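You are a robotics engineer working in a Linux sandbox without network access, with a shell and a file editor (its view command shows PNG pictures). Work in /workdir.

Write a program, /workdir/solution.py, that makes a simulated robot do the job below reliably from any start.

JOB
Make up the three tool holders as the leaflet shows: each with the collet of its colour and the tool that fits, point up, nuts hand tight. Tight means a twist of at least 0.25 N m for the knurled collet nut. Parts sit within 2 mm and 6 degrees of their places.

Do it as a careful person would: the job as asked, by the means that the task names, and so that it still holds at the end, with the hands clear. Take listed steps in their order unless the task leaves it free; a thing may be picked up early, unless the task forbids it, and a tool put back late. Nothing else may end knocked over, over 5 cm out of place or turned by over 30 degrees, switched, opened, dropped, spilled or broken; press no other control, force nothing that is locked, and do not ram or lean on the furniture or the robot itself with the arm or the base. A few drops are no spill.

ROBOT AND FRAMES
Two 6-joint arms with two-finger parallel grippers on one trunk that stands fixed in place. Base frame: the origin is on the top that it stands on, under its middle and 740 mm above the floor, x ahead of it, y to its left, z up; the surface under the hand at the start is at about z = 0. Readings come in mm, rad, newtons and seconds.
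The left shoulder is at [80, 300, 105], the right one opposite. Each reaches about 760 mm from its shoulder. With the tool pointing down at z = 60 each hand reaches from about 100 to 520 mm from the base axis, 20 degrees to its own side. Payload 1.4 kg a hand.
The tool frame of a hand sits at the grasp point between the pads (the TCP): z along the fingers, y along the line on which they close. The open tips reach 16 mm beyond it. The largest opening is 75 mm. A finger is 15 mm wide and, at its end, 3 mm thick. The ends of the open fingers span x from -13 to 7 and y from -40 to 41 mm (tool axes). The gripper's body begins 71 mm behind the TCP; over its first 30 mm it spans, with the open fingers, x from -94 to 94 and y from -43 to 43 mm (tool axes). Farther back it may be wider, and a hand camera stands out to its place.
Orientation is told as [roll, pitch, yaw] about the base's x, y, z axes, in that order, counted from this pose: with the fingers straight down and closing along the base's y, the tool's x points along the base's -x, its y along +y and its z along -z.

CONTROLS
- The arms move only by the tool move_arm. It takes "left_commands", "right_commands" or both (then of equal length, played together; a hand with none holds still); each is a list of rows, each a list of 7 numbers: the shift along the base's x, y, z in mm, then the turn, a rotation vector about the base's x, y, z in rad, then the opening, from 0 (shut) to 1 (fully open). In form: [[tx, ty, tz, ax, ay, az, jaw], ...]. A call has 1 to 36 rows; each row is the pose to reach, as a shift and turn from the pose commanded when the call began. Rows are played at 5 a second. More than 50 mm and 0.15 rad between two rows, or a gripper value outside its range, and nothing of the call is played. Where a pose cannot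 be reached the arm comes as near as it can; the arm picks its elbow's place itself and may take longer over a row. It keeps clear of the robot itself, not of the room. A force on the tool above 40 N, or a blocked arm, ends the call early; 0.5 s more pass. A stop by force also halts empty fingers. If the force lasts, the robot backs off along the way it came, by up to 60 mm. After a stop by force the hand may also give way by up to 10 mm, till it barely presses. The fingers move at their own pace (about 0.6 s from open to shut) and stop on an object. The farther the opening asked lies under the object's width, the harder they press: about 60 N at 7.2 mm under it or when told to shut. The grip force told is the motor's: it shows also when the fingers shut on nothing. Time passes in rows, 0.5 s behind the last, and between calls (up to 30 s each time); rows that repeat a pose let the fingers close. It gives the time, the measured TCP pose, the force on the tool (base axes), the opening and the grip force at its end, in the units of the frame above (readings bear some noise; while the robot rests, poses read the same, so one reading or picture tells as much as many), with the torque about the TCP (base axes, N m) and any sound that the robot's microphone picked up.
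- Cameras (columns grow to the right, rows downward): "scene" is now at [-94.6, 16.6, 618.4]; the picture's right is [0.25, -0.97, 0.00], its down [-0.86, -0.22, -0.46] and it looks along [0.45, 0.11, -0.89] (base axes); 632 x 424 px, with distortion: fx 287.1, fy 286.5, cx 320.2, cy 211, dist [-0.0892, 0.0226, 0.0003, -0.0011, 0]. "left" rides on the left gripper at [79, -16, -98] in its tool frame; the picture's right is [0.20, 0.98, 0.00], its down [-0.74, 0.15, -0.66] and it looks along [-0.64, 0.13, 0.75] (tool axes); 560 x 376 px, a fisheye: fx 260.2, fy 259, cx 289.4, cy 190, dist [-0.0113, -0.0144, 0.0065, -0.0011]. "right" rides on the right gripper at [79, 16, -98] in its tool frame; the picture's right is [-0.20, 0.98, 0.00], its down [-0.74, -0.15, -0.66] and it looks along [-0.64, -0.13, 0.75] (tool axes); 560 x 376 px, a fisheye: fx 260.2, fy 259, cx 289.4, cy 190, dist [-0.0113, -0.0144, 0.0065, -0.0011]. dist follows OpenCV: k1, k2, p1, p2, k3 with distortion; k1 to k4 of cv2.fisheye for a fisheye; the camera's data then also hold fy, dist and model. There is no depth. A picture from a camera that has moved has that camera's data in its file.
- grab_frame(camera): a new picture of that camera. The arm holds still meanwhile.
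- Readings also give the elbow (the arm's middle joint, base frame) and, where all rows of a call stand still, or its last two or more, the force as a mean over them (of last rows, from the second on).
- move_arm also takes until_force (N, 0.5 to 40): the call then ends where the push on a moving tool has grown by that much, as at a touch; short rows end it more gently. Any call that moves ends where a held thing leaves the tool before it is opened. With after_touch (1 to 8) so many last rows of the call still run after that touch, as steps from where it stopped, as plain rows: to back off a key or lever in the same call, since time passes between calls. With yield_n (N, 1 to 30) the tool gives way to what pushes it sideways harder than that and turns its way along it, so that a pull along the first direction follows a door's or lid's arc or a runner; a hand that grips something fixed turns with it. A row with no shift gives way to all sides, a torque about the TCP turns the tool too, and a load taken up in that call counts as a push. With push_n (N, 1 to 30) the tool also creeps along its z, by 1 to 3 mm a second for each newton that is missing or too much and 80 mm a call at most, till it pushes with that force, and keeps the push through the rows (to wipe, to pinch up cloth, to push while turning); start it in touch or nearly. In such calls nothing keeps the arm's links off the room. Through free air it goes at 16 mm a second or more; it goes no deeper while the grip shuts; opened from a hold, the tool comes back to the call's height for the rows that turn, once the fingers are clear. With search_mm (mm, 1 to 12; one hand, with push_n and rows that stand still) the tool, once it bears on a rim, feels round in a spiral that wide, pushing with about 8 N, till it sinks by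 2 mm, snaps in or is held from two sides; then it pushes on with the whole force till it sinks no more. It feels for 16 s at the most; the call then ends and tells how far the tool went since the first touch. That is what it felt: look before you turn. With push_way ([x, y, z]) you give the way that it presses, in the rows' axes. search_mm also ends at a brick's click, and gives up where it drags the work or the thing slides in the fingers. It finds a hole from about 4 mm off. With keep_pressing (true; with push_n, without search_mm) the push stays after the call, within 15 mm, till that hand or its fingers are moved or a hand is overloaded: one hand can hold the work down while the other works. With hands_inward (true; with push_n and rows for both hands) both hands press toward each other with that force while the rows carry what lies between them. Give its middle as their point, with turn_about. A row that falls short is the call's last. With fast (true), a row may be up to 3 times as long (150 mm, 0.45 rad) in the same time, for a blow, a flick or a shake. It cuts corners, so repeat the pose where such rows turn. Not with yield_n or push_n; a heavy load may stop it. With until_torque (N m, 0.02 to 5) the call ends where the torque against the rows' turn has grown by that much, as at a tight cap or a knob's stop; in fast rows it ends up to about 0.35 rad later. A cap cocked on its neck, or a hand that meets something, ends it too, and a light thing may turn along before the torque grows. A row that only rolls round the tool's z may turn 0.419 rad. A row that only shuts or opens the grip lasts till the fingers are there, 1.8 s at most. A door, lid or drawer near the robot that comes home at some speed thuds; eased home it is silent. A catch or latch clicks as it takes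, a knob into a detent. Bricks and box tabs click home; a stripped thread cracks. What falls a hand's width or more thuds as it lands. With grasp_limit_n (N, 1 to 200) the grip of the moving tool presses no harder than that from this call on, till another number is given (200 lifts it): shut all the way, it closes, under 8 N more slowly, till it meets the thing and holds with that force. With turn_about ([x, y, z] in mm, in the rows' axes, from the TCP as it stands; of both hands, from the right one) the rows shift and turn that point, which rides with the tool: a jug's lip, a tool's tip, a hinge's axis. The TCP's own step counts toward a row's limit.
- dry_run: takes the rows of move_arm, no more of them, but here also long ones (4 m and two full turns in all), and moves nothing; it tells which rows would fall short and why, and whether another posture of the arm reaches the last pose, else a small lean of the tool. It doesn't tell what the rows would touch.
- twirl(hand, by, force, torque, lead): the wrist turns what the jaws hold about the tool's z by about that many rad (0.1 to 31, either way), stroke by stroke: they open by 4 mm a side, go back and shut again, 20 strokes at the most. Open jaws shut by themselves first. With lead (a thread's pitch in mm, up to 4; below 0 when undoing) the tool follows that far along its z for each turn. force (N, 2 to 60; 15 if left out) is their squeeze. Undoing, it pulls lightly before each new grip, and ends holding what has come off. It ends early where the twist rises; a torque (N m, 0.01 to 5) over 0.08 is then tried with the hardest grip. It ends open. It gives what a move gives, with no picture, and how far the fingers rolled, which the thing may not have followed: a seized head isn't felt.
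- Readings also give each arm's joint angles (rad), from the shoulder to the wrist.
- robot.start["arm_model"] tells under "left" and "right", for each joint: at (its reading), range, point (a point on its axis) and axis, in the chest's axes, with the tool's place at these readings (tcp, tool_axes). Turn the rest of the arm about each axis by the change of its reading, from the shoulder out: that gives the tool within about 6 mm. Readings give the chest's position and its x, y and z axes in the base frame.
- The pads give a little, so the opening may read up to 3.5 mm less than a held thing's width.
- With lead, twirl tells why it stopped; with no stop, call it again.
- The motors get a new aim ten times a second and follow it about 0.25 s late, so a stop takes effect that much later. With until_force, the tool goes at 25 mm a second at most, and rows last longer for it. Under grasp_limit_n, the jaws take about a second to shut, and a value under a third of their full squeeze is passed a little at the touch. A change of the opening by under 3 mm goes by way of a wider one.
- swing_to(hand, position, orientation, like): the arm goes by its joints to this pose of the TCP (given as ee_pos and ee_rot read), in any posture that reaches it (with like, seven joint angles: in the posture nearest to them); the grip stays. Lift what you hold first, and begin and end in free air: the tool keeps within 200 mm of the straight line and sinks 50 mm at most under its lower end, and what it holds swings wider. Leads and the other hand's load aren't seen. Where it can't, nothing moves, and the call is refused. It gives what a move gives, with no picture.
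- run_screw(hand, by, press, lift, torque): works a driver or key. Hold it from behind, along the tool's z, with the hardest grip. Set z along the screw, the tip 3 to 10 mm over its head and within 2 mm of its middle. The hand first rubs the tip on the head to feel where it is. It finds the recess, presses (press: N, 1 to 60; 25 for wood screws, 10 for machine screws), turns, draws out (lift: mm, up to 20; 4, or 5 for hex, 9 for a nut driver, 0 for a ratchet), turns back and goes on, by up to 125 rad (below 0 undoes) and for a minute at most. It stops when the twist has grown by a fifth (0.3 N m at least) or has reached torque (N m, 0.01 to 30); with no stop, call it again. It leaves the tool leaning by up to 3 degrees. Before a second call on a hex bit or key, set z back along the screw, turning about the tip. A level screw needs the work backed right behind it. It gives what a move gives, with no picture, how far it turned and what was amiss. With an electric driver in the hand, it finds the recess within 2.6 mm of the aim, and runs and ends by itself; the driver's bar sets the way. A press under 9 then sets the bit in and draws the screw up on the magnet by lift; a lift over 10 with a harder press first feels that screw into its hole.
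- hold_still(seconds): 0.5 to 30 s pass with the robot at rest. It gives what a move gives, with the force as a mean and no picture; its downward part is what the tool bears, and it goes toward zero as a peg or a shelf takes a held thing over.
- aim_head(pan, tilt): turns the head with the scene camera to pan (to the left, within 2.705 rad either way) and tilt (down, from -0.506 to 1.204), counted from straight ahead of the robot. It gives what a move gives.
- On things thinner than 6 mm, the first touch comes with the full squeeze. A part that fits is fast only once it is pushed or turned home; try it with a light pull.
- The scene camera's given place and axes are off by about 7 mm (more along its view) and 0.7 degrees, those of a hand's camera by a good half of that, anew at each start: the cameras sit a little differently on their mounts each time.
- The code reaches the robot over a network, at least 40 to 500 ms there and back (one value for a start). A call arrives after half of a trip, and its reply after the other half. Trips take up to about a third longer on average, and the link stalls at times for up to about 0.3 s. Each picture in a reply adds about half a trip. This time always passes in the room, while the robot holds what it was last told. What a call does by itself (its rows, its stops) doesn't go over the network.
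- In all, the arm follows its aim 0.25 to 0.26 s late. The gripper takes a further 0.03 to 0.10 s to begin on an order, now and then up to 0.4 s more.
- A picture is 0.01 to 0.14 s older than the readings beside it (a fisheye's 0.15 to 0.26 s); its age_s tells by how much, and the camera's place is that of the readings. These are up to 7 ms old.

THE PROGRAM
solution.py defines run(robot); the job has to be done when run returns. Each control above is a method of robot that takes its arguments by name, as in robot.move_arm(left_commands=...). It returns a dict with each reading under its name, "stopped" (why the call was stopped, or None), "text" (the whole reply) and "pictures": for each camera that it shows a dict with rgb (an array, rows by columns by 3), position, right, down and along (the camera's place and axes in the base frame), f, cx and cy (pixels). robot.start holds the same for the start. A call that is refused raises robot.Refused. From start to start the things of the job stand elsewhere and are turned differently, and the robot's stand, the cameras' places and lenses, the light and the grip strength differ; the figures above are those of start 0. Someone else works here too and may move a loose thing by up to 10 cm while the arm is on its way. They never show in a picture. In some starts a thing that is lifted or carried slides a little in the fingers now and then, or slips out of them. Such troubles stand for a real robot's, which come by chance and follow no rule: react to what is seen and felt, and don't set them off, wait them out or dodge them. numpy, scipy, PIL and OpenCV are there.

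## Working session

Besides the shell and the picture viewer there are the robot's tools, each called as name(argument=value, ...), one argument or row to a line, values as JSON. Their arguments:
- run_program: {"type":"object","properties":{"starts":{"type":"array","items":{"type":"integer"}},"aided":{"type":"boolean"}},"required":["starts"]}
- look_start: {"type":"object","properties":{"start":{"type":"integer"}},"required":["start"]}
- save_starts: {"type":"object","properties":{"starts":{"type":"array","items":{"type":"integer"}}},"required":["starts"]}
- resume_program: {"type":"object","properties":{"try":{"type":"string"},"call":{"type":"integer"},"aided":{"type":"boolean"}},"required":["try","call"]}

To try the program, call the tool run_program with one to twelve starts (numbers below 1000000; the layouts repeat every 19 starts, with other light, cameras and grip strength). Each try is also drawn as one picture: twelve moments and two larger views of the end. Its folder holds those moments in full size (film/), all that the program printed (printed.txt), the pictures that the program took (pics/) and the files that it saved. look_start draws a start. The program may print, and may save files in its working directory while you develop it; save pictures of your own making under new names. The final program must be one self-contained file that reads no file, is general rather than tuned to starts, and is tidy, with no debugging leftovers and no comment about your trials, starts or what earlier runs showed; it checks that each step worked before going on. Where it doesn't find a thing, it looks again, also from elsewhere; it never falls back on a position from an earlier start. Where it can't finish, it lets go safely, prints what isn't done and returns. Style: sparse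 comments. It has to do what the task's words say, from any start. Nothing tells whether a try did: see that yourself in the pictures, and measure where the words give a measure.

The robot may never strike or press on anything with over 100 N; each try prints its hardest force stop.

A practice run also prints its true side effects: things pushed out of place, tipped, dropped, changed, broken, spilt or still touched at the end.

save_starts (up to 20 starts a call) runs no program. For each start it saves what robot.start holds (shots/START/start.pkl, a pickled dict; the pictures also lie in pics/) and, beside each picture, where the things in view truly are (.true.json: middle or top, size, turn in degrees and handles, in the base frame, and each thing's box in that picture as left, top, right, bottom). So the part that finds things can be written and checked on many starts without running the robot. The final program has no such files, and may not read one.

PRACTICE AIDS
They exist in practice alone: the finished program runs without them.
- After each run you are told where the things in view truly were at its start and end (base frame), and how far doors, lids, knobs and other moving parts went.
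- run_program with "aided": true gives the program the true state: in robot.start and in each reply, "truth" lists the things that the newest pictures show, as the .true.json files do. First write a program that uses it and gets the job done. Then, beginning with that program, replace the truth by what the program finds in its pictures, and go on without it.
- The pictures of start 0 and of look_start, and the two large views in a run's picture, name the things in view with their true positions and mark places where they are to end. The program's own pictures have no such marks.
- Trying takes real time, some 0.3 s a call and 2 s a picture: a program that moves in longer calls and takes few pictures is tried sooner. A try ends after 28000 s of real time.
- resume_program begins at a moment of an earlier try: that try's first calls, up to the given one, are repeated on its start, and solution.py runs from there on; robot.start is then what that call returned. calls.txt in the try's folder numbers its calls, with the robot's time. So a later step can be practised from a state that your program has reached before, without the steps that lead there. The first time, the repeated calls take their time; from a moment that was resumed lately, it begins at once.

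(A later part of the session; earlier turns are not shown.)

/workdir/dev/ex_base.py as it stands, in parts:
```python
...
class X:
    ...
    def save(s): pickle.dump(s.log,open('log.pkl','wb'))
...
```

run_program(
  starts=[314,315,316,317,318,319,320,321,322,331],
)

```text
start 314: the program ran to its end; ended at 1055 s after 581 calls; force stops 0; side effects: none; picture: runs/036_start314/film.png
truly, at the start (base frame, mm): red-ringed collet middle [462.0, 38.0, 17.0], turned 27.0 degrees; thin end mill middle [168.0, -437.0, 37.0], turned -98.0 degrees; yellow-ringed collet middle [515.0, 291.0, 17.0], turned 77.0 degrees; spotting drill middle [184.0, -326.0, 41.0], turned -98.0 degrees; blue-ringed collet middle [104.0, 19.0, 17.0], turned 102.0 degrees; knurled collet nut middle [476.0, 123.0, 11.0], turned -50.0 degrees; knurled collet nut middle [557.0, 106.0, 11.0], turned -115.0 degrees; knurled collet nut middle [306.0, -376.0, 11.0], turned 135.0 degrees; leaflet middle [541.0, -212.0, 133.0], turned -86.0 degrees; collet block middle [285.0, 190.0, 9.0], turned -90.0 degrees; tool block middle [176.0, -381.0, 13.0], turned -98.0 degrees; magnifying glass middle [670.0, 360.0, 9.0], turned -70.0 degrees; calculator middle [670.0, -580.0, 10.0], turned -102.0 degrees
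truly, at the end (base frame, mm): red-ringed collet middle [310.0, -1.0, 94.0], turned 28.0 degrees; thin end mill middle [310.0, -1.0, 110.0], turned -54.0 degrees; yellow-ringed collet middle [310.0, -100.0, 94.0], turned 18.0 degrees; spotting drill middle [310.0, -100.0, 114.0], turned -14.0 degrees; blue-ringed collet middle [310.0, -200.0, 94.0], turned 65.0 degrees; thick end mill middle [310.0, -200.0, 119.0], turned -2.0 degrees; knurled collet nut middle [310.0, 0.0, 100.0], turned -92.0 degrees; knurled collet nut middle [310.0, -100.0, 100.0], turned 175.0 degrees; knurled collet nut middle [310.0, -200.0, 100.0], turned 149.0 degrees; tool block middle [176.0, -381.0, 13.0], turned -98.0 degrees
The nut on the red holder is tightened to 0.62 N m.
The nut on the yellow holder is tightened to 0.95 N m.
The nut on the blue holder is tightened to 0.70 N m.

start 315: the program ran to its end; ended at 1405 s after 757 calls; force stops 0; side effects: none; picture: runs/036_start315/film.png
truly, at the start (base frame, mm): red-ringed collet middle [411.0, -169.0, 17.0], turned 171.0 degrees; yellow-ringed collet middle [217.0, 76.0, 17.0], turned 168.0 degrees; spotting drill middle [223.0, -302.0, 41.0], turned -112.0 degrees; blue-ringed collet middle [390.0, 297.0, 17.0], turned 31.0 degrees; thick end mill middle [202.0, -354.0, 46.0], turned -112.0 degrees; knurled collet nut middle [207.0, -31.0, 11.0], turned 80.0 degrees; knurled collet nut middle [403.0, -51.0, 11.0], turned -80.0 degrees; knurled collet nut middle [165.0, -104.0, 11.0], turned 158.0 degrees; collet block middle [285.0, 190.0, 9.0], turned -90.0 degrees; tool block middle [202.0, -354.0, 13.0], turned -112.0 degrees; magnifying glass middle [670.0, 360.0, 9.0], turned -70.0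 degrees; leaflet middle [657.0, -118.0, 133.0], turned -97.0 degrees; calculator middle [670.0, -580.0, 10.0], turned -102.0 degrees
truly, at the end (base frame, mm): red-ringed collet middle [310.0, 0.0, 94.0], turned 172.0 degrees; thin end mill middle [310.0, 0.0, 110.0], turned -63.0 degrees; yellow-ringed collet middle [310.0, -100.0, 94.0], turned 135.0 degrees; spotting drill middle [310.0, -100.0, 114.0], turned -39.0 degrees; blue-ringed collet middle [310.0, -200.0, 94.0], turned -22.0 degrees; thick end mill middle [310.0, -200.0, 119.0], turned -28.0 degrees; knurled collet nut middle [310.0, 0.0, 100.0], turned 82.0 degrees; knurled collet nut middle [310.0, -100.0, 100.0], turned -127.0 degrees; knurled collet nut middle [310.0, -200.0, 100.0], turned 110.0 degrees; tool block middle [202.0, -354.0, 13.0], turned -112.0 degrees
The nut on the red holder is tightened to 0.62 N m.
The nut on the yellow holder is tightened to 0.78 N m.
The nut on the blue holder is tightened to 0.79 N m.

start 316: the program ran to its end; ended at 1134 s after 574 calls; force stops 0; side effects: none; picture: runs/036_start316/film.png
truly, at the start (base frame, mm): red-ringed collet middle [175.0, 90.0, 17.0], turned 32.0 degrees; thin end mill middle [140.0, -172.0, 37.0], turned -123.0 degrees; yellow-ringed collet middle [380.0, 295.0, 17.0], turned 55.0 degrees; spotting drill middle [201.0, -78.0, 41.0], turned -123.0 degrees; blue-ringed collet middle [58.0, 479.0, 17.0], turned 131.0 degrees; thick end mill middle [170.0, -125.0, 46.0], turned -123.0 degrees; knurled collet nut middle [425.0, 585.0, 11.0], turned -68.0 degrees; knurled collet nut middle [340.0, 180.0, 11.0], turned 143.0 degrees; knurled collet nut middle [385.0, -147.0, 11.0], turned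 -100.0 degrees; leaflet middle [566.0, 148.0, 133.0], turned -97.0 degrees; collet block middle [235.0, 440.0, 9.0], turned -90.0 degrees; calculator middle [620.0, -330.0, 10.0], turned -102.0 degrees; tool block middle [170.0, -125.0, 13.0], turned -123.0 degrees; magnifying glass middle [620.0, 610.0, 9.0], turned -70.0 degrees
truly, at the end (base frame, mm): red-ringed collet middle [260.0, 250.0, 94.0], turned 118.0 degrees; thin end mill middle [260.0, 249.0, 110.0], turned -26.0 degrees; yellow-ringed collet middle [260.0, 150.0, 94.0], turned 37.0 degrees; spotting drill middle [260.0, 150.0, 114.0], turned -87.0 degrees; blue-ringed collet middle [260.0, 50.0, 94.0], turned -33.0 degrees; thick end mill middle [260.0, 51.0, 119.0], turned -99.0 degrees; knurled collet nut middle [260.0, 250.0, 100.0], turned -135.0 degrees; knurled collet nut middle [260.0, 150.0, 100.0], turned -154.0 degrees; knurled collet nut middle [260.0, 50.0, 100.0], turned -85.0 degrees; locating pin middle [153.0, -875.0, 23.0], turned -90.0 degrees; heel post middle [207.0, -875.0, 31.0], turned -90.0 degrees; valve body middle [20.0, -875.0, 10.0], turned -86.0 degrees; locating pin middle [153.0, -935.0, 23.0], turned -90.0 degrees; locating pin middle [207.0, -935.0, 23.0], turned -90.0 degrees; pin stand middle [180.0, -935.0, 9.0], turned -90.0 degrees; collet block middle [235.0, 440.0, 9.0], turned -90.0 degrees
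The nut on the red holder is tightened to 0.73 N m.
The nut on the yellow holder is tightened to 0.70 N m.
The nut on the blue holder is tightened to 0.61 N m.

start 317: the program ran to its end; ended at 1506 s after 634 calls; force stops 0; side effects: none; picture: runs/036_start317/film.png
truly, at the start (base frame, mm): red-ringed collet middle [387.0, -148.0, 17.0], turned -98.0 degrees; thin end mill middle [189.0, -529.0, 37.0], turned -91.0 degrees; yellow-ringed collet middle [113.0, -82.0, 17.0], turned -24.0 degrees; blue-ringed collet middle [342.0, -71.0, 17.0], turned 111.0 degrees; thick end mill middle [190.0, -473.0, 46.0], turned -91.0 degrees; knurled collet nut middle [468.0, 129.0, 11.0], turned -39.0 degrees; knurled collet nut middle [278.0, 294.0, 11.0], turned -43.0 degrees; knurled collet nut middle [158.0, -211.0, 11.0], turned 154.0 degrees; leaflet middle [592.0, -150.0, 133.0], turned -89.0 degrees; collet block middle [235.0, 140.0, 9.0], turned -90.0 degrees; magnifying glass middle [620.0, 310.0, 9.0], turned -70.0 degrees; tool block middle [190.0, -473.0, 13.0], turned -91.0 degrees; calculator middle [620.0, -630.0, 10.0], turned -102.0 degrees
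truly, at the end (base frame, mm): red-ringed collet middle [260.0, -50.0, 94.0], turned -97.0 degrees; thin end mill middle [260.0, -50.0, 110.0], turned 29.0 degrees; yellow-ringed collet middle [260.0, -150.0, 94.0], turned -60.0 degrees; spotting drill middle [260.0, -150.0, 114.0], turned 17.0 degrees; blue-ringed collet middle [260.0, -250.0, 94.0], turned 60.0 degrees; thick end mill middle [259.0, -250.0, 119.0], turned -7.0 degrees; knurled collet nut middle [260.0, -150.0, 100.0], turned -99.0 degrees; knurled collet nut middle [260.0, -50.0, 100.0], turned -133.0 degrees; knurled collet nut middle [260.0, -250.0, 100.0], turned 14.0 degrees; tool block middle [190.0, -473.0, 13.0], turned -91.0 degrees
The nut on the red holder is tightened to 0.77 N m.
The nut on the yellow holder is tightened to 0.90 N m.
The nut on the blue holder is tightened to 0.65 N m.

start 318: the program ran to its end; ended at 1048 s after 514 calls; force stops 0; side effects: none; picture: runs/036_start318/film.png
truly, at the start (base frame, mm): red-ringed collet middle [371.0, 163.0, 17.0], turned 30.0 degrees; thin end mill middle [375.0, -537.0, 37.0], turned -53.0 degrees; yellow-ringed collet middle [130.0, 33.0, 17.0], turned -121.0 degrees; spotting drill middle [308.0, -447.0, 41.0], turned -53.0 degrees; blue-ringed collet middle [462.0, -70.0, 17.0], turned 73.0 degrees; thick end mill middle [341.0, -492.0, 46.0], turned -53.0 degrees; knurled collet nut middle [424.0, -145.0, 11.0], turned -31.0 degrees; knurled collet nut middle [394.0, 74.0, 11.0], turned -128.0 degrees; knurled collet nut middle [154.0, -190.0, 11.0], turned 149.0 degrees; tool block middle [341.0, -492.0, 13.0], turned -53.0 degrees; collet block middle [285.0, 140.0, 9.0], turned -90.0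 degrees; magnifying glass middle [670.0, 310.0, 9.0], turned -70.0 degrees; leaflet middle [625.0, -64.0, 133.0], turned -95.0 degrees
truly, at the end (base frame, mm): red-ringed collet middle [310.0, -50.0, 94.0], turned -4.0 degrees; thin end mill middle [309.0, -50.0, 110.0], turned 43.0 degrees; yellow-ringed collet middle [310.0, -150.0, 94.0], turned -172.0 degrees; spotting drill middle [310.0, -150.0, 114.0], turned 7.0 degrees; blue-ringed collet middle [310.0, -250.0, 94.0], turned 59.0 degrees; thick end mill middle [309.0, -250.0, 119.0], turned -5.0 degrees; knurled collet nut middle [310.0, -150.0, 100.0], turned -131.0 degrees; knurled collet nut middle [310.0, -50.0, 100.0], turned -171.0 degrees; knurled collet nut middle [310.0, -250.0, 100.0], turned 139.0 degrees; tool block middle [341.0, -492.0, 13.0], turned -53.0 degrees
The nut on the red holder is tightened to 0.67 N m.
The nut on the yellow holder is tightened to 0.62 N m.
The nut on the blue holder is tightened to 0.92 N m.

start 319: the program ran to its end; ended at 1086 s after 655 calls; force stops 0; side effects: none; picture: runs/036_start319/film.png
truly, at the start (base frame, mm): red-ringed collet middle [393.0, -179.0, 17.0], turned -168.0 degrees; thin end mill middle [207.0, -383.0, 37.0], turned -64.0 degrees; yellow-ringed collet middle [375.0, 207.0, 17.0], turned 29.0 degrees; spotting drill middle [158.0, -282.0, 41.0], turned -64.0 degrees; blue-ringed collet middle [460.0, 270.0, 17.0], turned -16.0 degrees; thick end mill middle [182.0, -332.0, 46.0], turned -64.0 degrees; knurled collet nut middle [406.0, -90.0, 11.0], turned 48.0 degrees; knurled collet nut middle [218.0, -94.0, 11.0], turned 149.0 degrees; knurled collet nut middle [401.0, -435.0, 11.0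], turned -43.0 degrees; collet block middle [285.0, 190.0, 9.0], turned -90.0 degrees; tool block middle [182.0, -332.0, 13.0], turned -64.0 degrees; leaflet middle [623.0, -149.0, 133.0], turned -78.0 degrees; magnifying glass middle [670.0, 360.0, 9.0], turned -70.0 degrees; calculator middle [670.0, -580.0, 10.0], turned -102.0 degrees
truly, at the end (base frame, mm): red-ringed collet middle [310.0, 0.0, 94.0], turned 180.0 degrees; thin end mill middle [310.0, -1.0, 110.0], turned -40.0 degrees; yellow-ringed collet middle [310.0, -100.0, 94.0], turned -21.0 degrees; spotting drill middle [310.0, -100.0, 114.0], turned -15.0 degrees; blue-ringed collet middle [310.0, -200.0, 94.0], turned -58.0 degrees; thick end mill middle [310.0, -200.0, 119.0], turned 20.0 degrees; knurled collet nut middle [310.0, 0.0, 100.0], turned 75.0 degrees; knurled collet nut middle [310.0, -100.0, 100.0], turned 142.0 degrees; knurled collet nut middle [310.0, -200.0, 100.0], turned -20.0 degrees; tool block middle [182.0, -332.0, 13.0], turned -64.0 degrees
The nut on the red holder is tightened to 0.75 N m.
The nut on the yellow holder is tightened to 0.60 N m.
The nut on the blue holder is tightened to 0.94 N m.

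start 320: the program ran to its end; ended at 1075 s after 592 calls; force stops 0; side effects: none; picture: runs/036_start320/film.png
truly, at the start (base frame, mm): red-ringed collet middle [426.0, -172.0, 17.0], turned -149.0 degrees; thin end mill middle [142.0, -480.0, 37.0], turned -97.0 degrees; yellow-ringed collet middle [438.0, -49.0, 17.0], turned -155.0 degrees; blue-ringed collet middle [538.0, 57.0, 17.0], turned -25.0 degrees; thick end mill middle [149.0, -424.0, 46.0], turned -97.0 degrees; knurled collet nut middle [167.0, 40.0, 11.0], turned -83.0 degrees; knurled collet nut middle [191.0, -56.0, 11.0], turned 77.0 degrees; knurled collet nut middle [400.0, -315.0, 11.0], turned -109.0 degrees; collet block middle [285.0, 140.0, 9.0], turned -90.0 degrees; leaflet middle [601.0, -208.0, 133.0], turned -99.0 degrees; tool block middle [149.0, -424.0, 13.0], turned -97.0 degrees; magnifying glass middle [670.0, 310.0, 9.0], turned -70.0 degrees
truly, at the end (base frame, mm): red-ringed collet middle [310.0, -50.0, 94.0], turned -180.0 degrees; thin end mill middle [309.0, -50.0, 110.0], turned 59.0 degrees; yellow-ringed collet middle [310.0, -150.0, 94.0], turned -166.0 degrees; spotting drill middle [310.0, -150.0, 114.0], turned 11.0 degrees; thick end mill middle [309.0, -250.0, 119.0], turned -1.0 degrees; knurled collet nut middle [310.0, -50.0, 100.0], turned -127.0 degrees; knurled collet nut middle [310.0, -150.0, 100.0], turned 28.0 degrees; knurled collet nut middle [310.0, -250.0, 100.0], turned -140.0 degrees; tool block middle [149.0, -424.0, 13.0], turned -97.0 degrees
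The nut on the red holder is tightened to 0.69 N m.
The nut on the yellow holder is tightened to 0.82 N m.
The nut on the blue holder is tightened to 0.76 N m.

start 321: the program ran to its end; ended at 1085 s after 651 calls; force stops 0; side effects: none; picture: runs/036_start321/film.png
truly, at the start (base frame, mm): red-ringed collet middle [249.0, -29.0, 17.0], turned -161.0 degrees; thin end mill middle [198.0, -334.0, 37.0], turned -80.0 degrees; yellow-ringed collet middle [552.0, 73.0, 17.0], turned -121.0 degrees; spotting drill middle [178.0, -224.0, 41.0], turned -80.0 degrees; blue-ringed collet middle [419.0, -99.0, 17.0], turned -171.0 degrees; thick end mill middle [188.0, -279.0, 46.0], turned -80.0 degrees; knurled collet nut middle [266.0, 359.0, 11.0], turned 97.0 degrees; knurled collet nut middle [396.0, 129.0, 11.0], turned 130.0 degrees; knurled collet nut middle [389.0, -334.0, 11.0], turned -164.0 degrees; collet block middle [285.0, 190.0, 9.0], turned -90.0 degrees; leaflet middle [614.0, -210.0, 133.0], turned -100.0 degrees; tool block middle [188.0, -279.0, 13.0], turned -80.0 degrees; magnifying glass middle [670.0, 360.0, 9.0], turned -70.0 degrees; calculator middle [670.0, -580.0, 10.0], turned -102.0 degrees
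truly, at the end (base frame, mm): red-ringed collet middle [310.0, 0.0, 94.0], turned -123.0 degrees; thin end mill middle [309.0, 0.0, 110.0], turned 28.0 degrees; yellow-ringed collet middle [310.0, -100.0, 94.0], turned -160.0 degrees; spotting drill middle [310.0, -100.0, 114.0], turned -44.0 degrees; blue-ringed collet middle [310.0, -200.0, 94.0], turned 138.0 degrees; thick end mill middle [310.0, -200.0, 119.0], turned -19.0 degrees; knurled collet nut middle [310.0, 0.0, 100.0], turned -14.0 degrees; knurled collet nut middle [310.0, -100.0, 100.0], turned 80.0 degrees; knurled collet nut middle [310.0, -200.0, 100.0], turned -158.0 degrees; tool block middle [187.0, -279.0, 13.0], turned -80.0 degrees
The nut on the red holder is tightened to 1.17 N m.
The nut on the yellow holder is tightened to 0.67 N m.
The nut on the blue holder is tightened to 0.60 N m.

start 322: the program ran to its end; ended at 994 s after 581 calls; force stops 0; side effects: none; picture: runs/036_start322/film.png
truly, at the start (base frame, mm): red-ringed collet middle [336.0, 317.0, 17.0], turned 119.0 degrees; thin end mill middle [166.0, -446.0, 37.0], turned -93.0 degrees; yellow-ringed collet middle [182.0, -100.0, 17.0], turned 100.0 degrees; blue-ringed collet middle [417.0, -37.0, 17.0], turned 31.0 degrees; knurled collet nut middle [468.0, 188.0, 11.0], turned 174.0 degrees; knurled collet nut middle [124.0, -93.0, 11.0], turned -100.0 degrees; knurled collet nut middle [447.0, -94.0, 11.0], turned 82.0 degrees; collet block middle [285.0, 190.0, 9.0], turned -90.0 degrees; tool block middle [170.0, -390.0, 13.0], turned -93.0 degrees; magnifying glass middle [670.0, 360.0, 9.0], turned -70.0 degrees; leaflet middle [653.0, -94.0, 133.0], turned -83.0 degrees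; calculator middle [670.0, -580.0, 10.0], turned -102.0 degrees
truly, at the end (base frame, mm): red-ringed collet middle [310.0, 0.0, 94.0], turned 71.0 degrees; thin end mill middle [309.0, 0.0, 110.0], turned 27.0 degrees; yellow-ringed collet middle [310.0, -100.0, 94.0], turned 110.0 degrees; spotting drill middle [310.0, -101.0, 114.0], turned -10.0 degrees; blue-ringed collet middle [310.0, -200.0, 94.0], turned -20.0 degrees; thick end mill middle [310.0, -200.0, 119.0], turned 3.0 degrees; knurled collet nut middle [310.0, 0.0, 100.0], turned 126.0 degrees; knurled collet nut middle [310.0, -100.0, 100.0], turned -132.0 degrees; knurled collet nut middle [310.0, -200.0, 100.0], turned 14.0 degrees; tool block middle [167.0, -391.0, 13.0], turned -94.0 degrees
The nut on the red holder is tightened to 0.66 N m.
The nut on the yellow holder is tightened to 0.96 N m.
The nut on the blue holder is tightened to 0.61 N m.

start 331: the program ran to its end; ended at 1284 s after 599 calls; force stops 0; side effects: none; picture: runs/036_start331/film.png
truly, at the start (base frame, mm): red-ringed collet middle [394.0, 102.0, 17.0], turned -128.0 degrees; yellow-ringed collet middle [182.0, -132.0, 17.0], turned 129.0 degrees; spotting drill middle [164.0, -319.0, 41.0], turned -78.0 degrees; blue-ringed collet middle [379.0, 204.0, 17.0], turned -121.0 degrees; knurled collet nut middle [386.0, 330.0, 11.0], turned 38.0 degrees; knurled collet nut middle [162.0, 141.0, 11.0], turned 52.0 degrees; knurled collet nut middle [444.0, -359.0, 11.0], turned 10.0 degrees; collet block middle [285.0, 190.0, 9.0], turned -90.0 degrees; tool block middle [175.0, -374.0, 13.0], turned -78.0 degrees; magnifying glass middle [670.0, 360.0, 9.0], turned -70.0 degrees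; leaflet middle [633.0, -38.0, 133.0], turned -93.0 degrees; calculator middle [670.0, -580.0, 10.0], turned -102.0 degrees
truly, at the end (base frame, mm): red-ringed collet middle [310.0, 0.0, 94.0], turned -141.0 degrees; thin end mill middle [310.0, 0.0, 110.0], turned 54.0 degrees; yellow-ringed collet middle [310.0, -99.0, 94.0], turned 124.0 degrees; spotting drill middle [310.0, -99.0, 114.0], turned -19.0 degrees; blue-ringed collet middle [310.0, -200.0, 94.0], turned -169.0 degrees; thick end mill middle [310.0, -200.0, 119.0], turned 18.0 degrees; knurled collet nut middle [310.0, 0.0, 100.0], turned -30.0 degrees; knurled collet nut middle [310.0, -100.0, 100.0], turned -8.0 degrees; knurled collet nut middle [310.0, -200.0, 100.0], turned 29.0 degrees; tool block middle [175.0, -374.0, 13.0], turned -78.0 degrees
The nut on the red holder is tightened to 0.73 N m.
The nut on the yellow holder is tightened to 0.90 N m.
The nut on the blue holder is tightened to 0.96 N m.
```

```bash
cd /workdir; ls; ls -d */036* 2>/dev/null; find . -maxdepth 3 -name "036*" | head -20; wc -l solution.py; cmp solution.py /tmp/src_036 2>&1 | head
```

```text
__pycache__
dev
pics
runs
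shots
solution.py
src
start0
v
runs/036_start314
runs/036_start315
runs/036_start316
runs/036_start317
runs/036_start318
runs/036_start319
runs/036_start320
runs/036_start321
runs/036_start322
runs/036_start331
./runs/036_start319
./runs/036_start316
./runs/036_start314
./runs/036_start331
./runs/036_start322
./runs/036_start317
./runs/036_start318
./runs/036_start320
./runs/036_start315
./runs/036_start321
2006 solution.py
cmp: /tmp/src_036: Is a directory
```

```bash
cd /workdir/runs; ls 036_start320 036_start320/film; ls 036_start320/pics | wc -l; for d in 036_start*; do echo "== $d"; cat $d/printed.txt; tail -1 $d/calls.txt; grep -ciE "left the tool|thud" $d/calls.txt; done
```

```text
036_start320:
calls.txt
film
film.png
pics
printed.txt
solution.py

036_start320/film:
00_0s.png
01_53s.png
02_82s.png
03_127s.png
04_194s.png
05_262s.png
06_393s.png
07_519s.png
08_630s.png
09_777s.png
10_906s.png
11_1075s.png
198
== 036_start314
The nut on the red holder is tightened to 0.62 N m.
The nut on the yellow holder is tightened to 0.95 N m.
The nut on the blue holder is tightened to 0.70 N m.
581 1055.2 s move_arm
0
== 036_start315
The nut on the red holder is tightened to 0.62 N m.
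The nut on the yellow holder is tightened to 0.78 N m.
The nut on the blue holder is tightened to 0.79 N m.
757 1404.4 s move_arm
0
== 036_start316
The nut on the red holder is tightened to 0.73 N m.
The nut on the yellow holder is tightened to 0.70 N m.
The nut on the blue holder is tightened to 0.61 N m.
574 1133.7 s move_arm
0
== 036_start317
The nut on the red holder is tightened to 0.77 N m.
The nut on the yellow holder is tightened to 0.90 N m.
The nut on the blue holder is tightened to 0.65 N m.
634 1505.5 s move_arm
0
== 036_start318
The nut on the red holder is tightened to 0.67 N m.
The nut on the yellow holder is tightened to 0.62 N m.
The nut on the blue holder is tightened to 0.92 N m.
514 1047.4 s move_arm
0
== 036_start319
The nut on the red holder is tightened to 0.75 N m.
The nut on the yellow holder is tightened to 0.60 N m.
The nut on the blue holder is tightened to 0.94 N m.
655 1086.4 s move_arm
0
== 036_start320
The nut on the red holder is tightened to 0.69 N m.
The nut on the yellow holder is tightened to 0.82 N m.
The nut on the blue holder is tightened to 0.76 N m.
592 1075.0 s move_arm
0
== 036_start321
The nut on the red holder is tightened to 1.17 N m.
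The nut on the yellow holder is tightened to 0.67 N m.
The nut on the blue holder is tightened to 0.60 N m.
651 1084.9 s move_arm
0
== 036_start322
The nut on the red holder is tightened to 0.66 N m.
The nut on the yellow holder is tightened to 0.96 N m.
The nut on the blue holder is tightened to 0.61 N m.
581 993.6 s move_arm
0
== 036_start331
The nut on the red holder is tightened to 0.73 N m.
The nut on the yellow holder is tightened to 0.90 N m.
The nut on the blue holder is tightened to 0.96 N m.
599 1283.5 s move_arm
0
```

```bash
cd /workdir/runs; head -40 036_start320/calls.txt | cut -c1-250
```

```text
1 4.1 s aim_head
2 7.6 s move_arm
3 7.8 s grab_frame
4 13.0 s move_arm
5 13.3 s grab_frame
6 18.0 s move_arm
7 18.2 s grab_frame
8 23.0 s move_arm
9 23.2 s grab_frame
10 31.4 s move_arm
11 33.8 s move_arm
12 34.1 s grab_frame
13 38.8 s move_arm
14 39.0 s grab_frame
15 43.5 s move_arm
16 43.8 s grab_frame
17 47.2 s move_arm
18 47.5 s grab_frame
19 52.9 s move_arm
20 53.2 s grab_frame
21 58.6 s move_arm
22 58.8 s grab_frame
23 60.5 s grab_frame
24 67.7 s move_arm
25 67.9 s grab_frame
26 69.4 s move_arm
27 71.1 s move_arm
28 71.4 s grab_frame
29 72.6 s move_arm
30 73.6 s move_arm
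31 75.0 s move_arm
32 75.3 s grab_frame
33 78.1 s move_arm
34 78.3 s grab_frame
35 81.6 s move_arm
36 81.8 s grab_frame
37 83.2 s move_arm
38 84.3 s move_arm
39 84.6 s grab_frame
40 86.0 s move_arm
```

View /workdir/runs/036_start320/film.png

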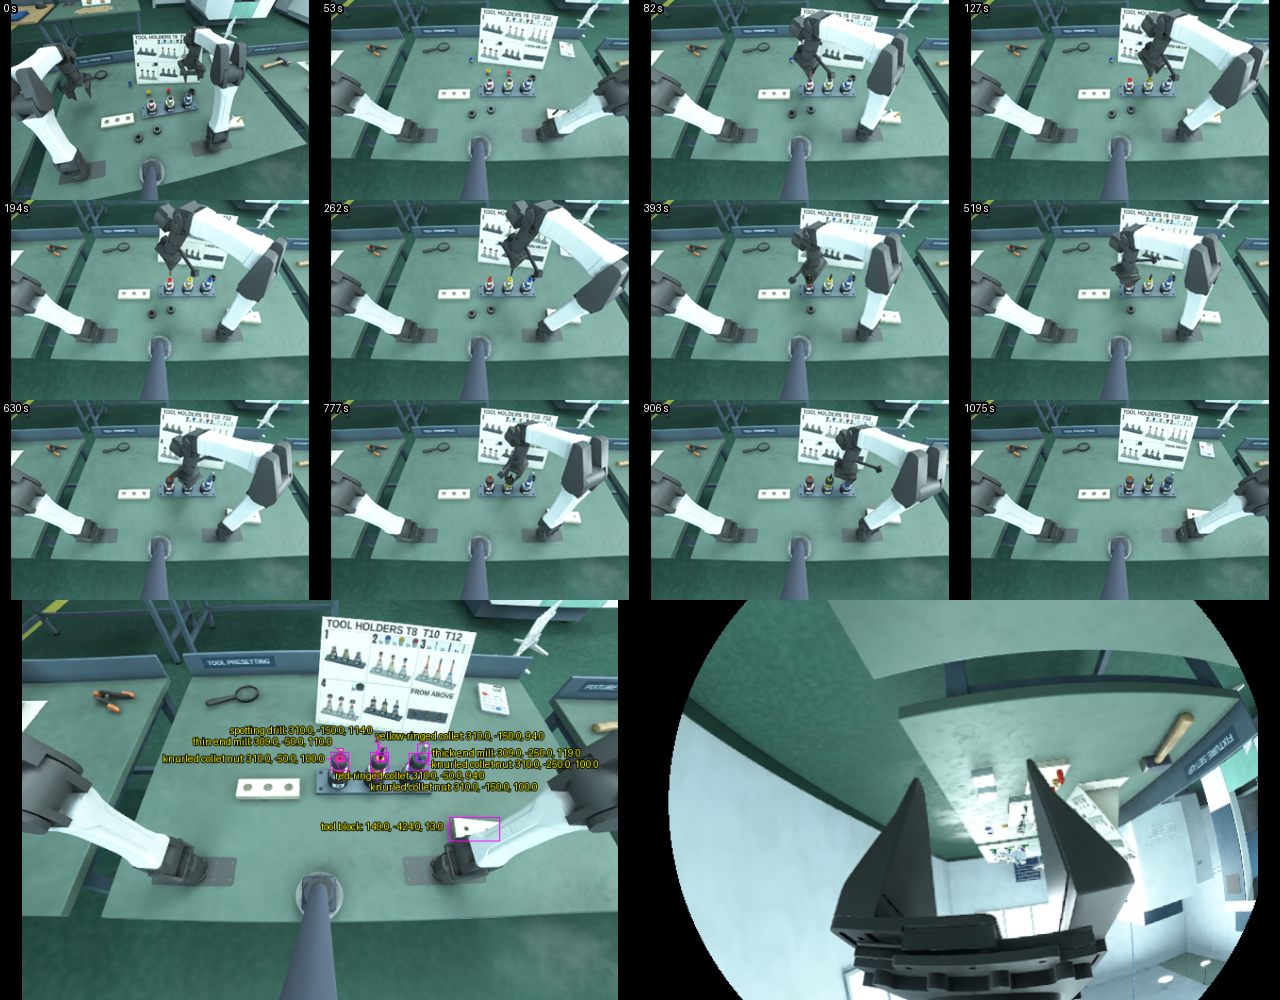

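View /workdir/runs/036_start315/film.png

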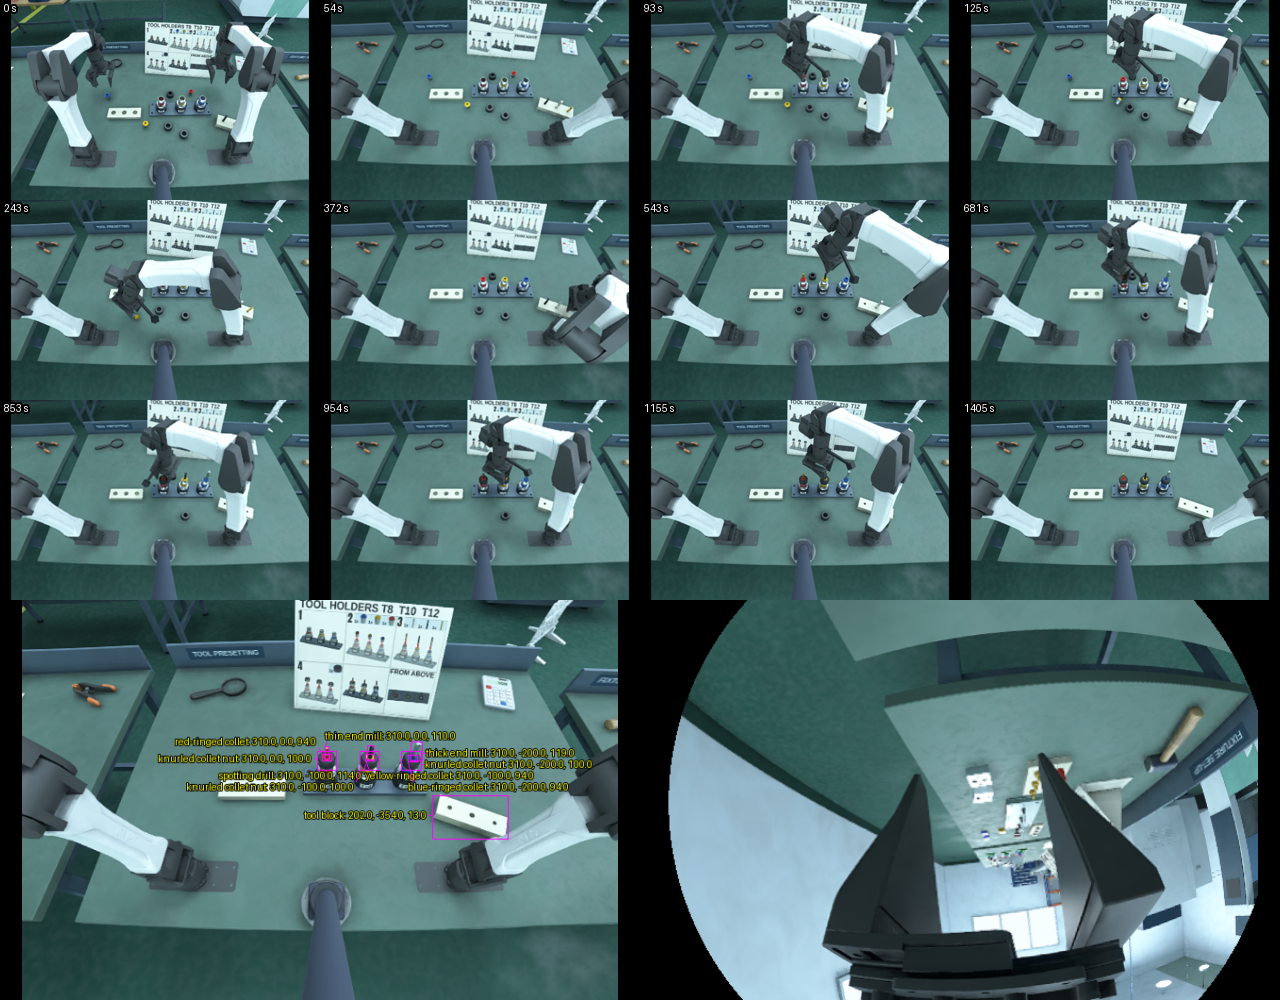

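View /workdir/runs/036_start317/film.png

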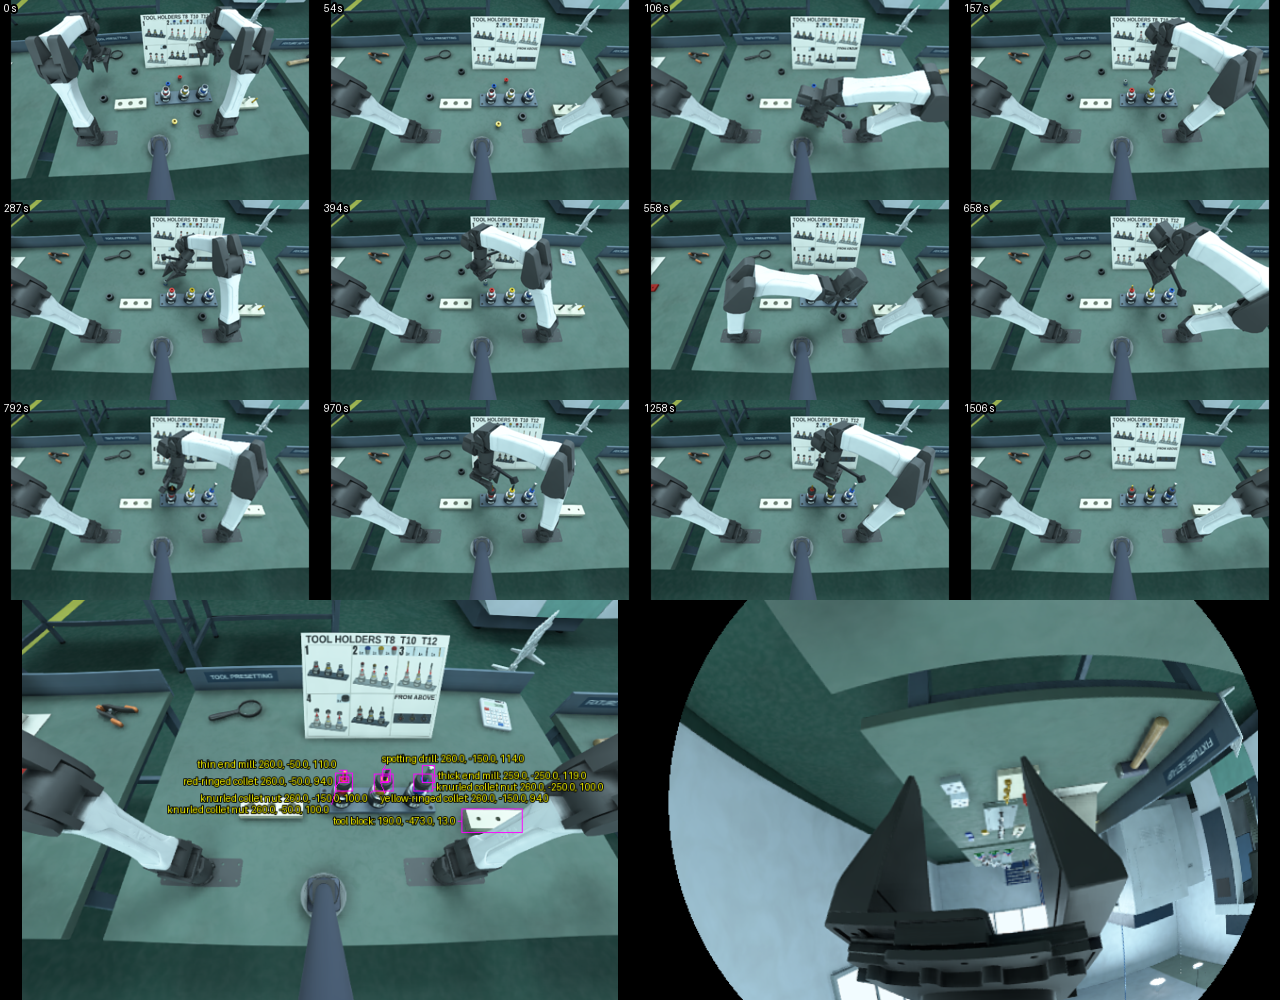

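View /workdir/runs/036_start331/film.png

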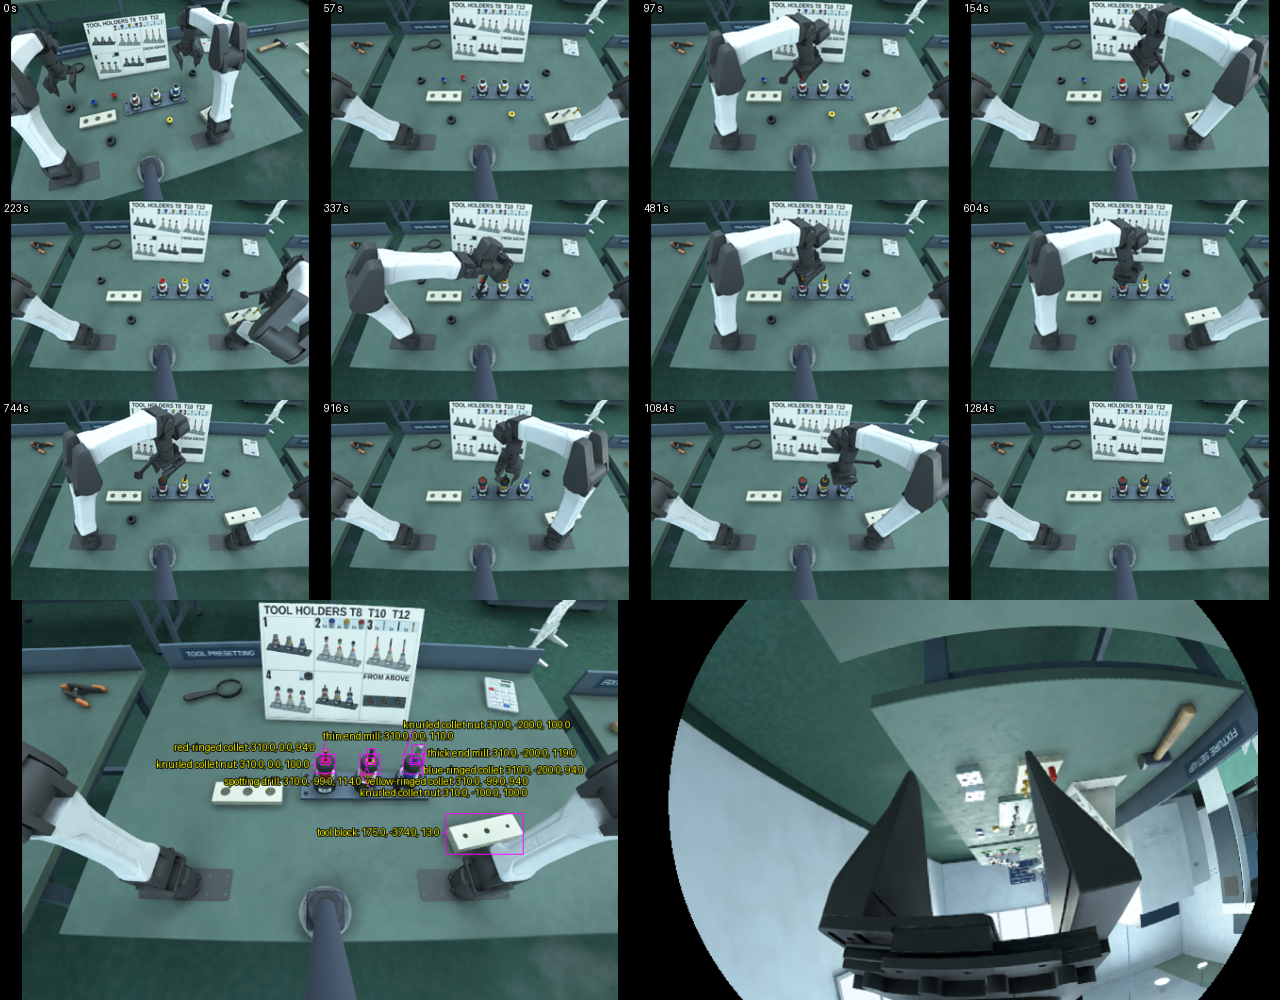

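```bash
cd /workdir/runs; ls 036_start315/film 036_start317/film; python3 - <<'E'
from PIL import Image, ImageDraw
import glob
items=[('315','03'),('315','04'),('315','05'),('317','03'),('317','04'),('317','07'),('320','03'),('320','04'),('320','05')]
W=Image.new('RGB',(1500,1050))
for i,(s,k) in enumerate(items):
    f=glob.glob(f'036_start{s}/film/{k}_*')[0]
    im=Image.open(f).convert('RGB'); w,h=im.size
    c=im.crop((int(w*.36),int(h*.28),int(w*.76),int(h*.68))).resize((500,350),Image.LANCZOS)
    ImageDraw.Draw(c).text((4,4),s+' '+f.split('/')[-1],fill=(255,255,0))
    W.paste(c,((i%3)*500,(i//3)*350))
W.save('/workdir/v/final_check_a.png')
E
```

```text
036_start315/film:
00_0s.png
01_54s.png
02_93s.png
03_125s.png
04_243s.png
05_372s.png
06_543s.png
07_681s.png
08_853s.png
09_954s.png
10_1155s.png
11_1405s.png

036_start317/film:
00_0s.png
01_54s.png
02_106s.png
03_157s.png
04_287s.png
05_394s.png
06_558s.png
07_658s.png
08_792s.png
09_970s.png
10_1258s.png
11_1506s.png
```

View /workdir/v/final_check_a.png

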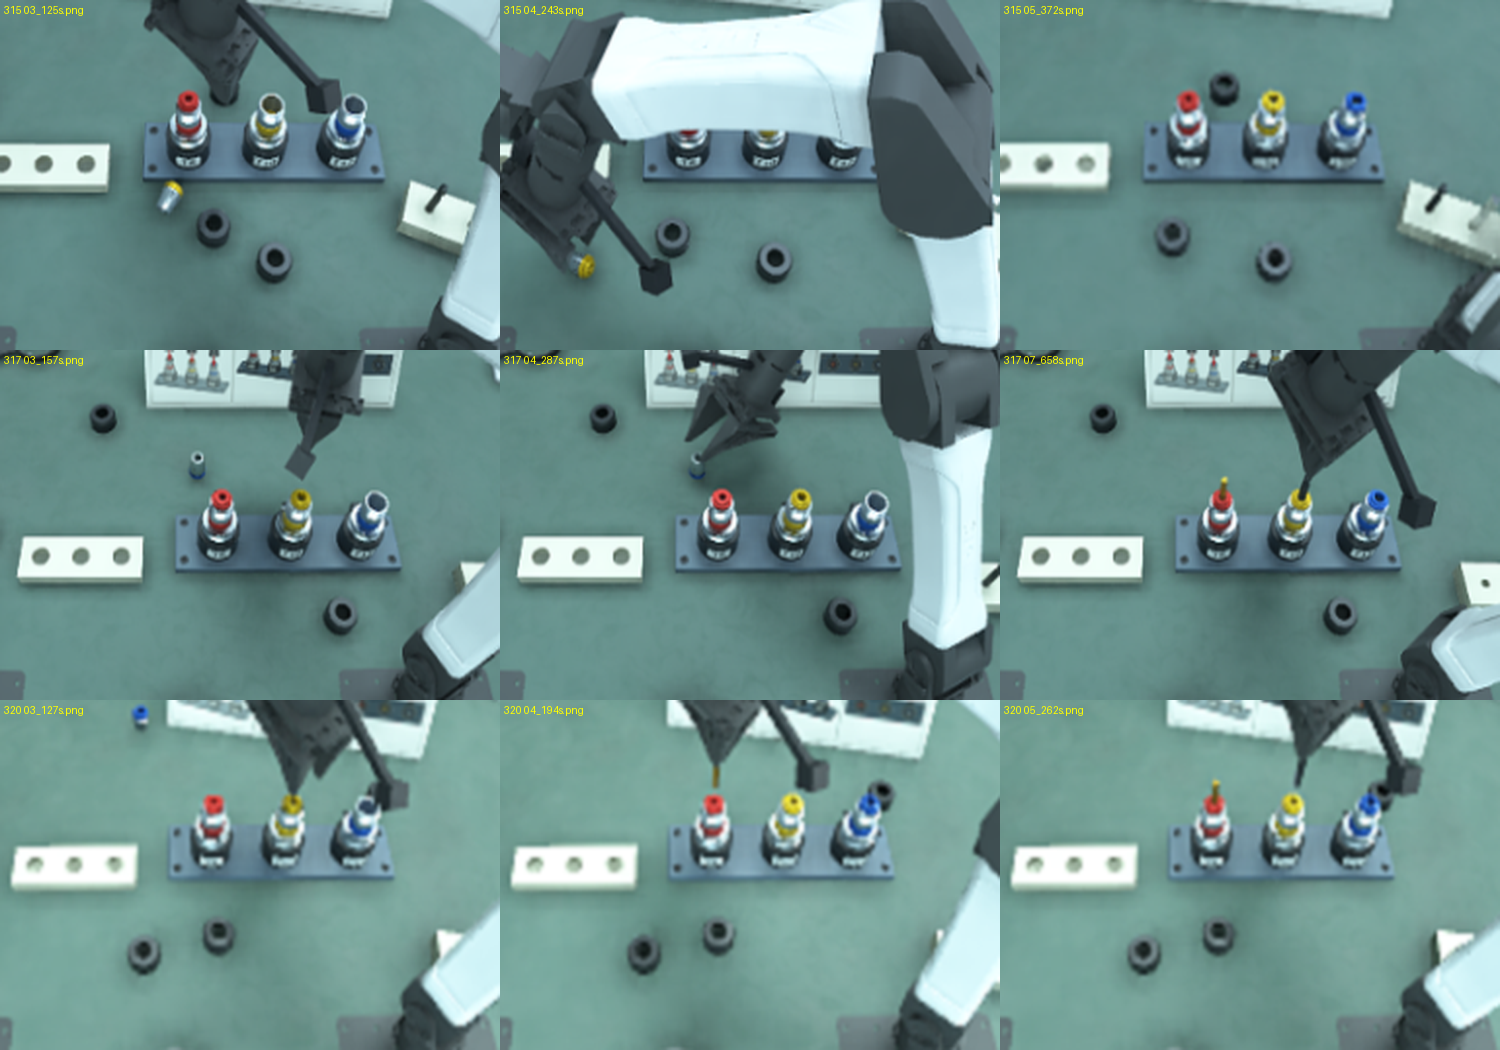

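```bash
cd /workdir/runs; for d in 036_start*; do echo -n "$d scene pics: "; ls $d/pics | grep -i scene | grep png | tr '\n' ' '; echo; done; python3 - <<'E'
from PIL import Image, ImageDraw
import glob
for name,ss in (('b',['314','316','318']),('c',['319','321','322'])):
    W=Image.new('RGB',(1860,1200))
    for j,s in enumerate(ss):
        for i,f in enumerate(sorted(glob.glob(f'036_start{s}/film/*'))):
            im=Image.open(f).convert('RGB'); w,h=im.size
            c=im.crop((int(w*.27),int(h*.2),int(w*.87),int(h*.78))).resize((310,200),Image.LANCZOS)
            ImageDraw.Draw(c).text((4,4),s+' '+f.split('/')[-1],fill=(255,255,0))
            W.paste(c,((i%6)*310,(j*2+i//6)*200))
    W.save(f'/workdir/v/final_check_{name}.png')
E
cmp /workdir/solution.py 036_start320/solution.py && echo same
```

```text
036_start314 scene pics: 000_scene.png 027_scene.png 028_scene.png 071_scene.png 115_scene.png 145_scene.png 189_scene.png 221_scene.png 264_scene.png 393_scene.png 519_scene.png 
036_start315 scene pics: 000_scene.png 028_scene.png 029_scene.png 076_scene.png 090_scene.png 116_scene.png 139_scene.png 177_scene.png 216_scene.png 285_scene.png 373_scene.png 431_scene.png 581_scene.png 697_scene.png 
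036_start316 scene pics: 000_scene.png 027_scene.png 028_scene.png 064_scene.png 098_scene.png 133_scene.png 178_scene.png 230_scene.png 283_scene.png 391_scene.png 499_scene.png 
036_start317 scene pics: 000_scene.png 027_scene.png 031_scene.png 066_scene.png 097_scene.png 114_scene.png 116_scene.png 123_scene.png 125_scene.png 128_scene.png 131_scene.png 137_scene.png 139_scene.png 142_scene.png 145_scene.png 152_scene.png 154_scene.png 157_scene.png 160_scene.png 163_scene.png 166_scene.png 192_scene.png 196_scene.png 226_scene.png 259_scene.png 291_scene.png 330_scene.png 443_scene.png 574_scene.png 
036_start318 scene pics: 000_scene.png 027_scene.png 028_scene.png 067_scene.png 100_scene.png 129_scene.png 165_scene.png 197_scene.png 230_scene.png 357_scene.png 469_scene.png 
036_start319 scene pics: 000_scene.png 026_scene.png 027_scene.png 064_scene.png 103_scene.png 155_scene.png 204_scene.png 273_scene.png 322_scene.png 477_scene.png 610_scene.png 
036_start320 scene pics: 000_scene.png 028_scene.png 032_scene.png 063_scene.png 094_scene.png 125_scene.png 190_scene.png 229_scene.png 264_scene.png 388_scene.png 516_scene.png 
036_start321 scene pics: 000_scene.png 027_scene.png 028_scene.png 069_scene.png 128_scene.png 164_scene.png 216_scene.png 262_scene.png 299_scene.png 477_scene.png 602_scene.png 
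036_start322 scene pics: 000_scene.png 026_scene.png 030_scene.png 070_scene.png 103_scene.png 135_scene.png 178_scene.png 216_scene.png 285_scene.png 299_scene.png 402_scene.png 533_scene.png 
036_start331 scene pics: 000_scene.png 028_scene.png 029_scene.png 065_scene.png 099_scene.png 135_scene.png 173_scene.png 218_scene.png 260_scene.png 434_scene.png 550_scene.png 553_scene.png 
same
```

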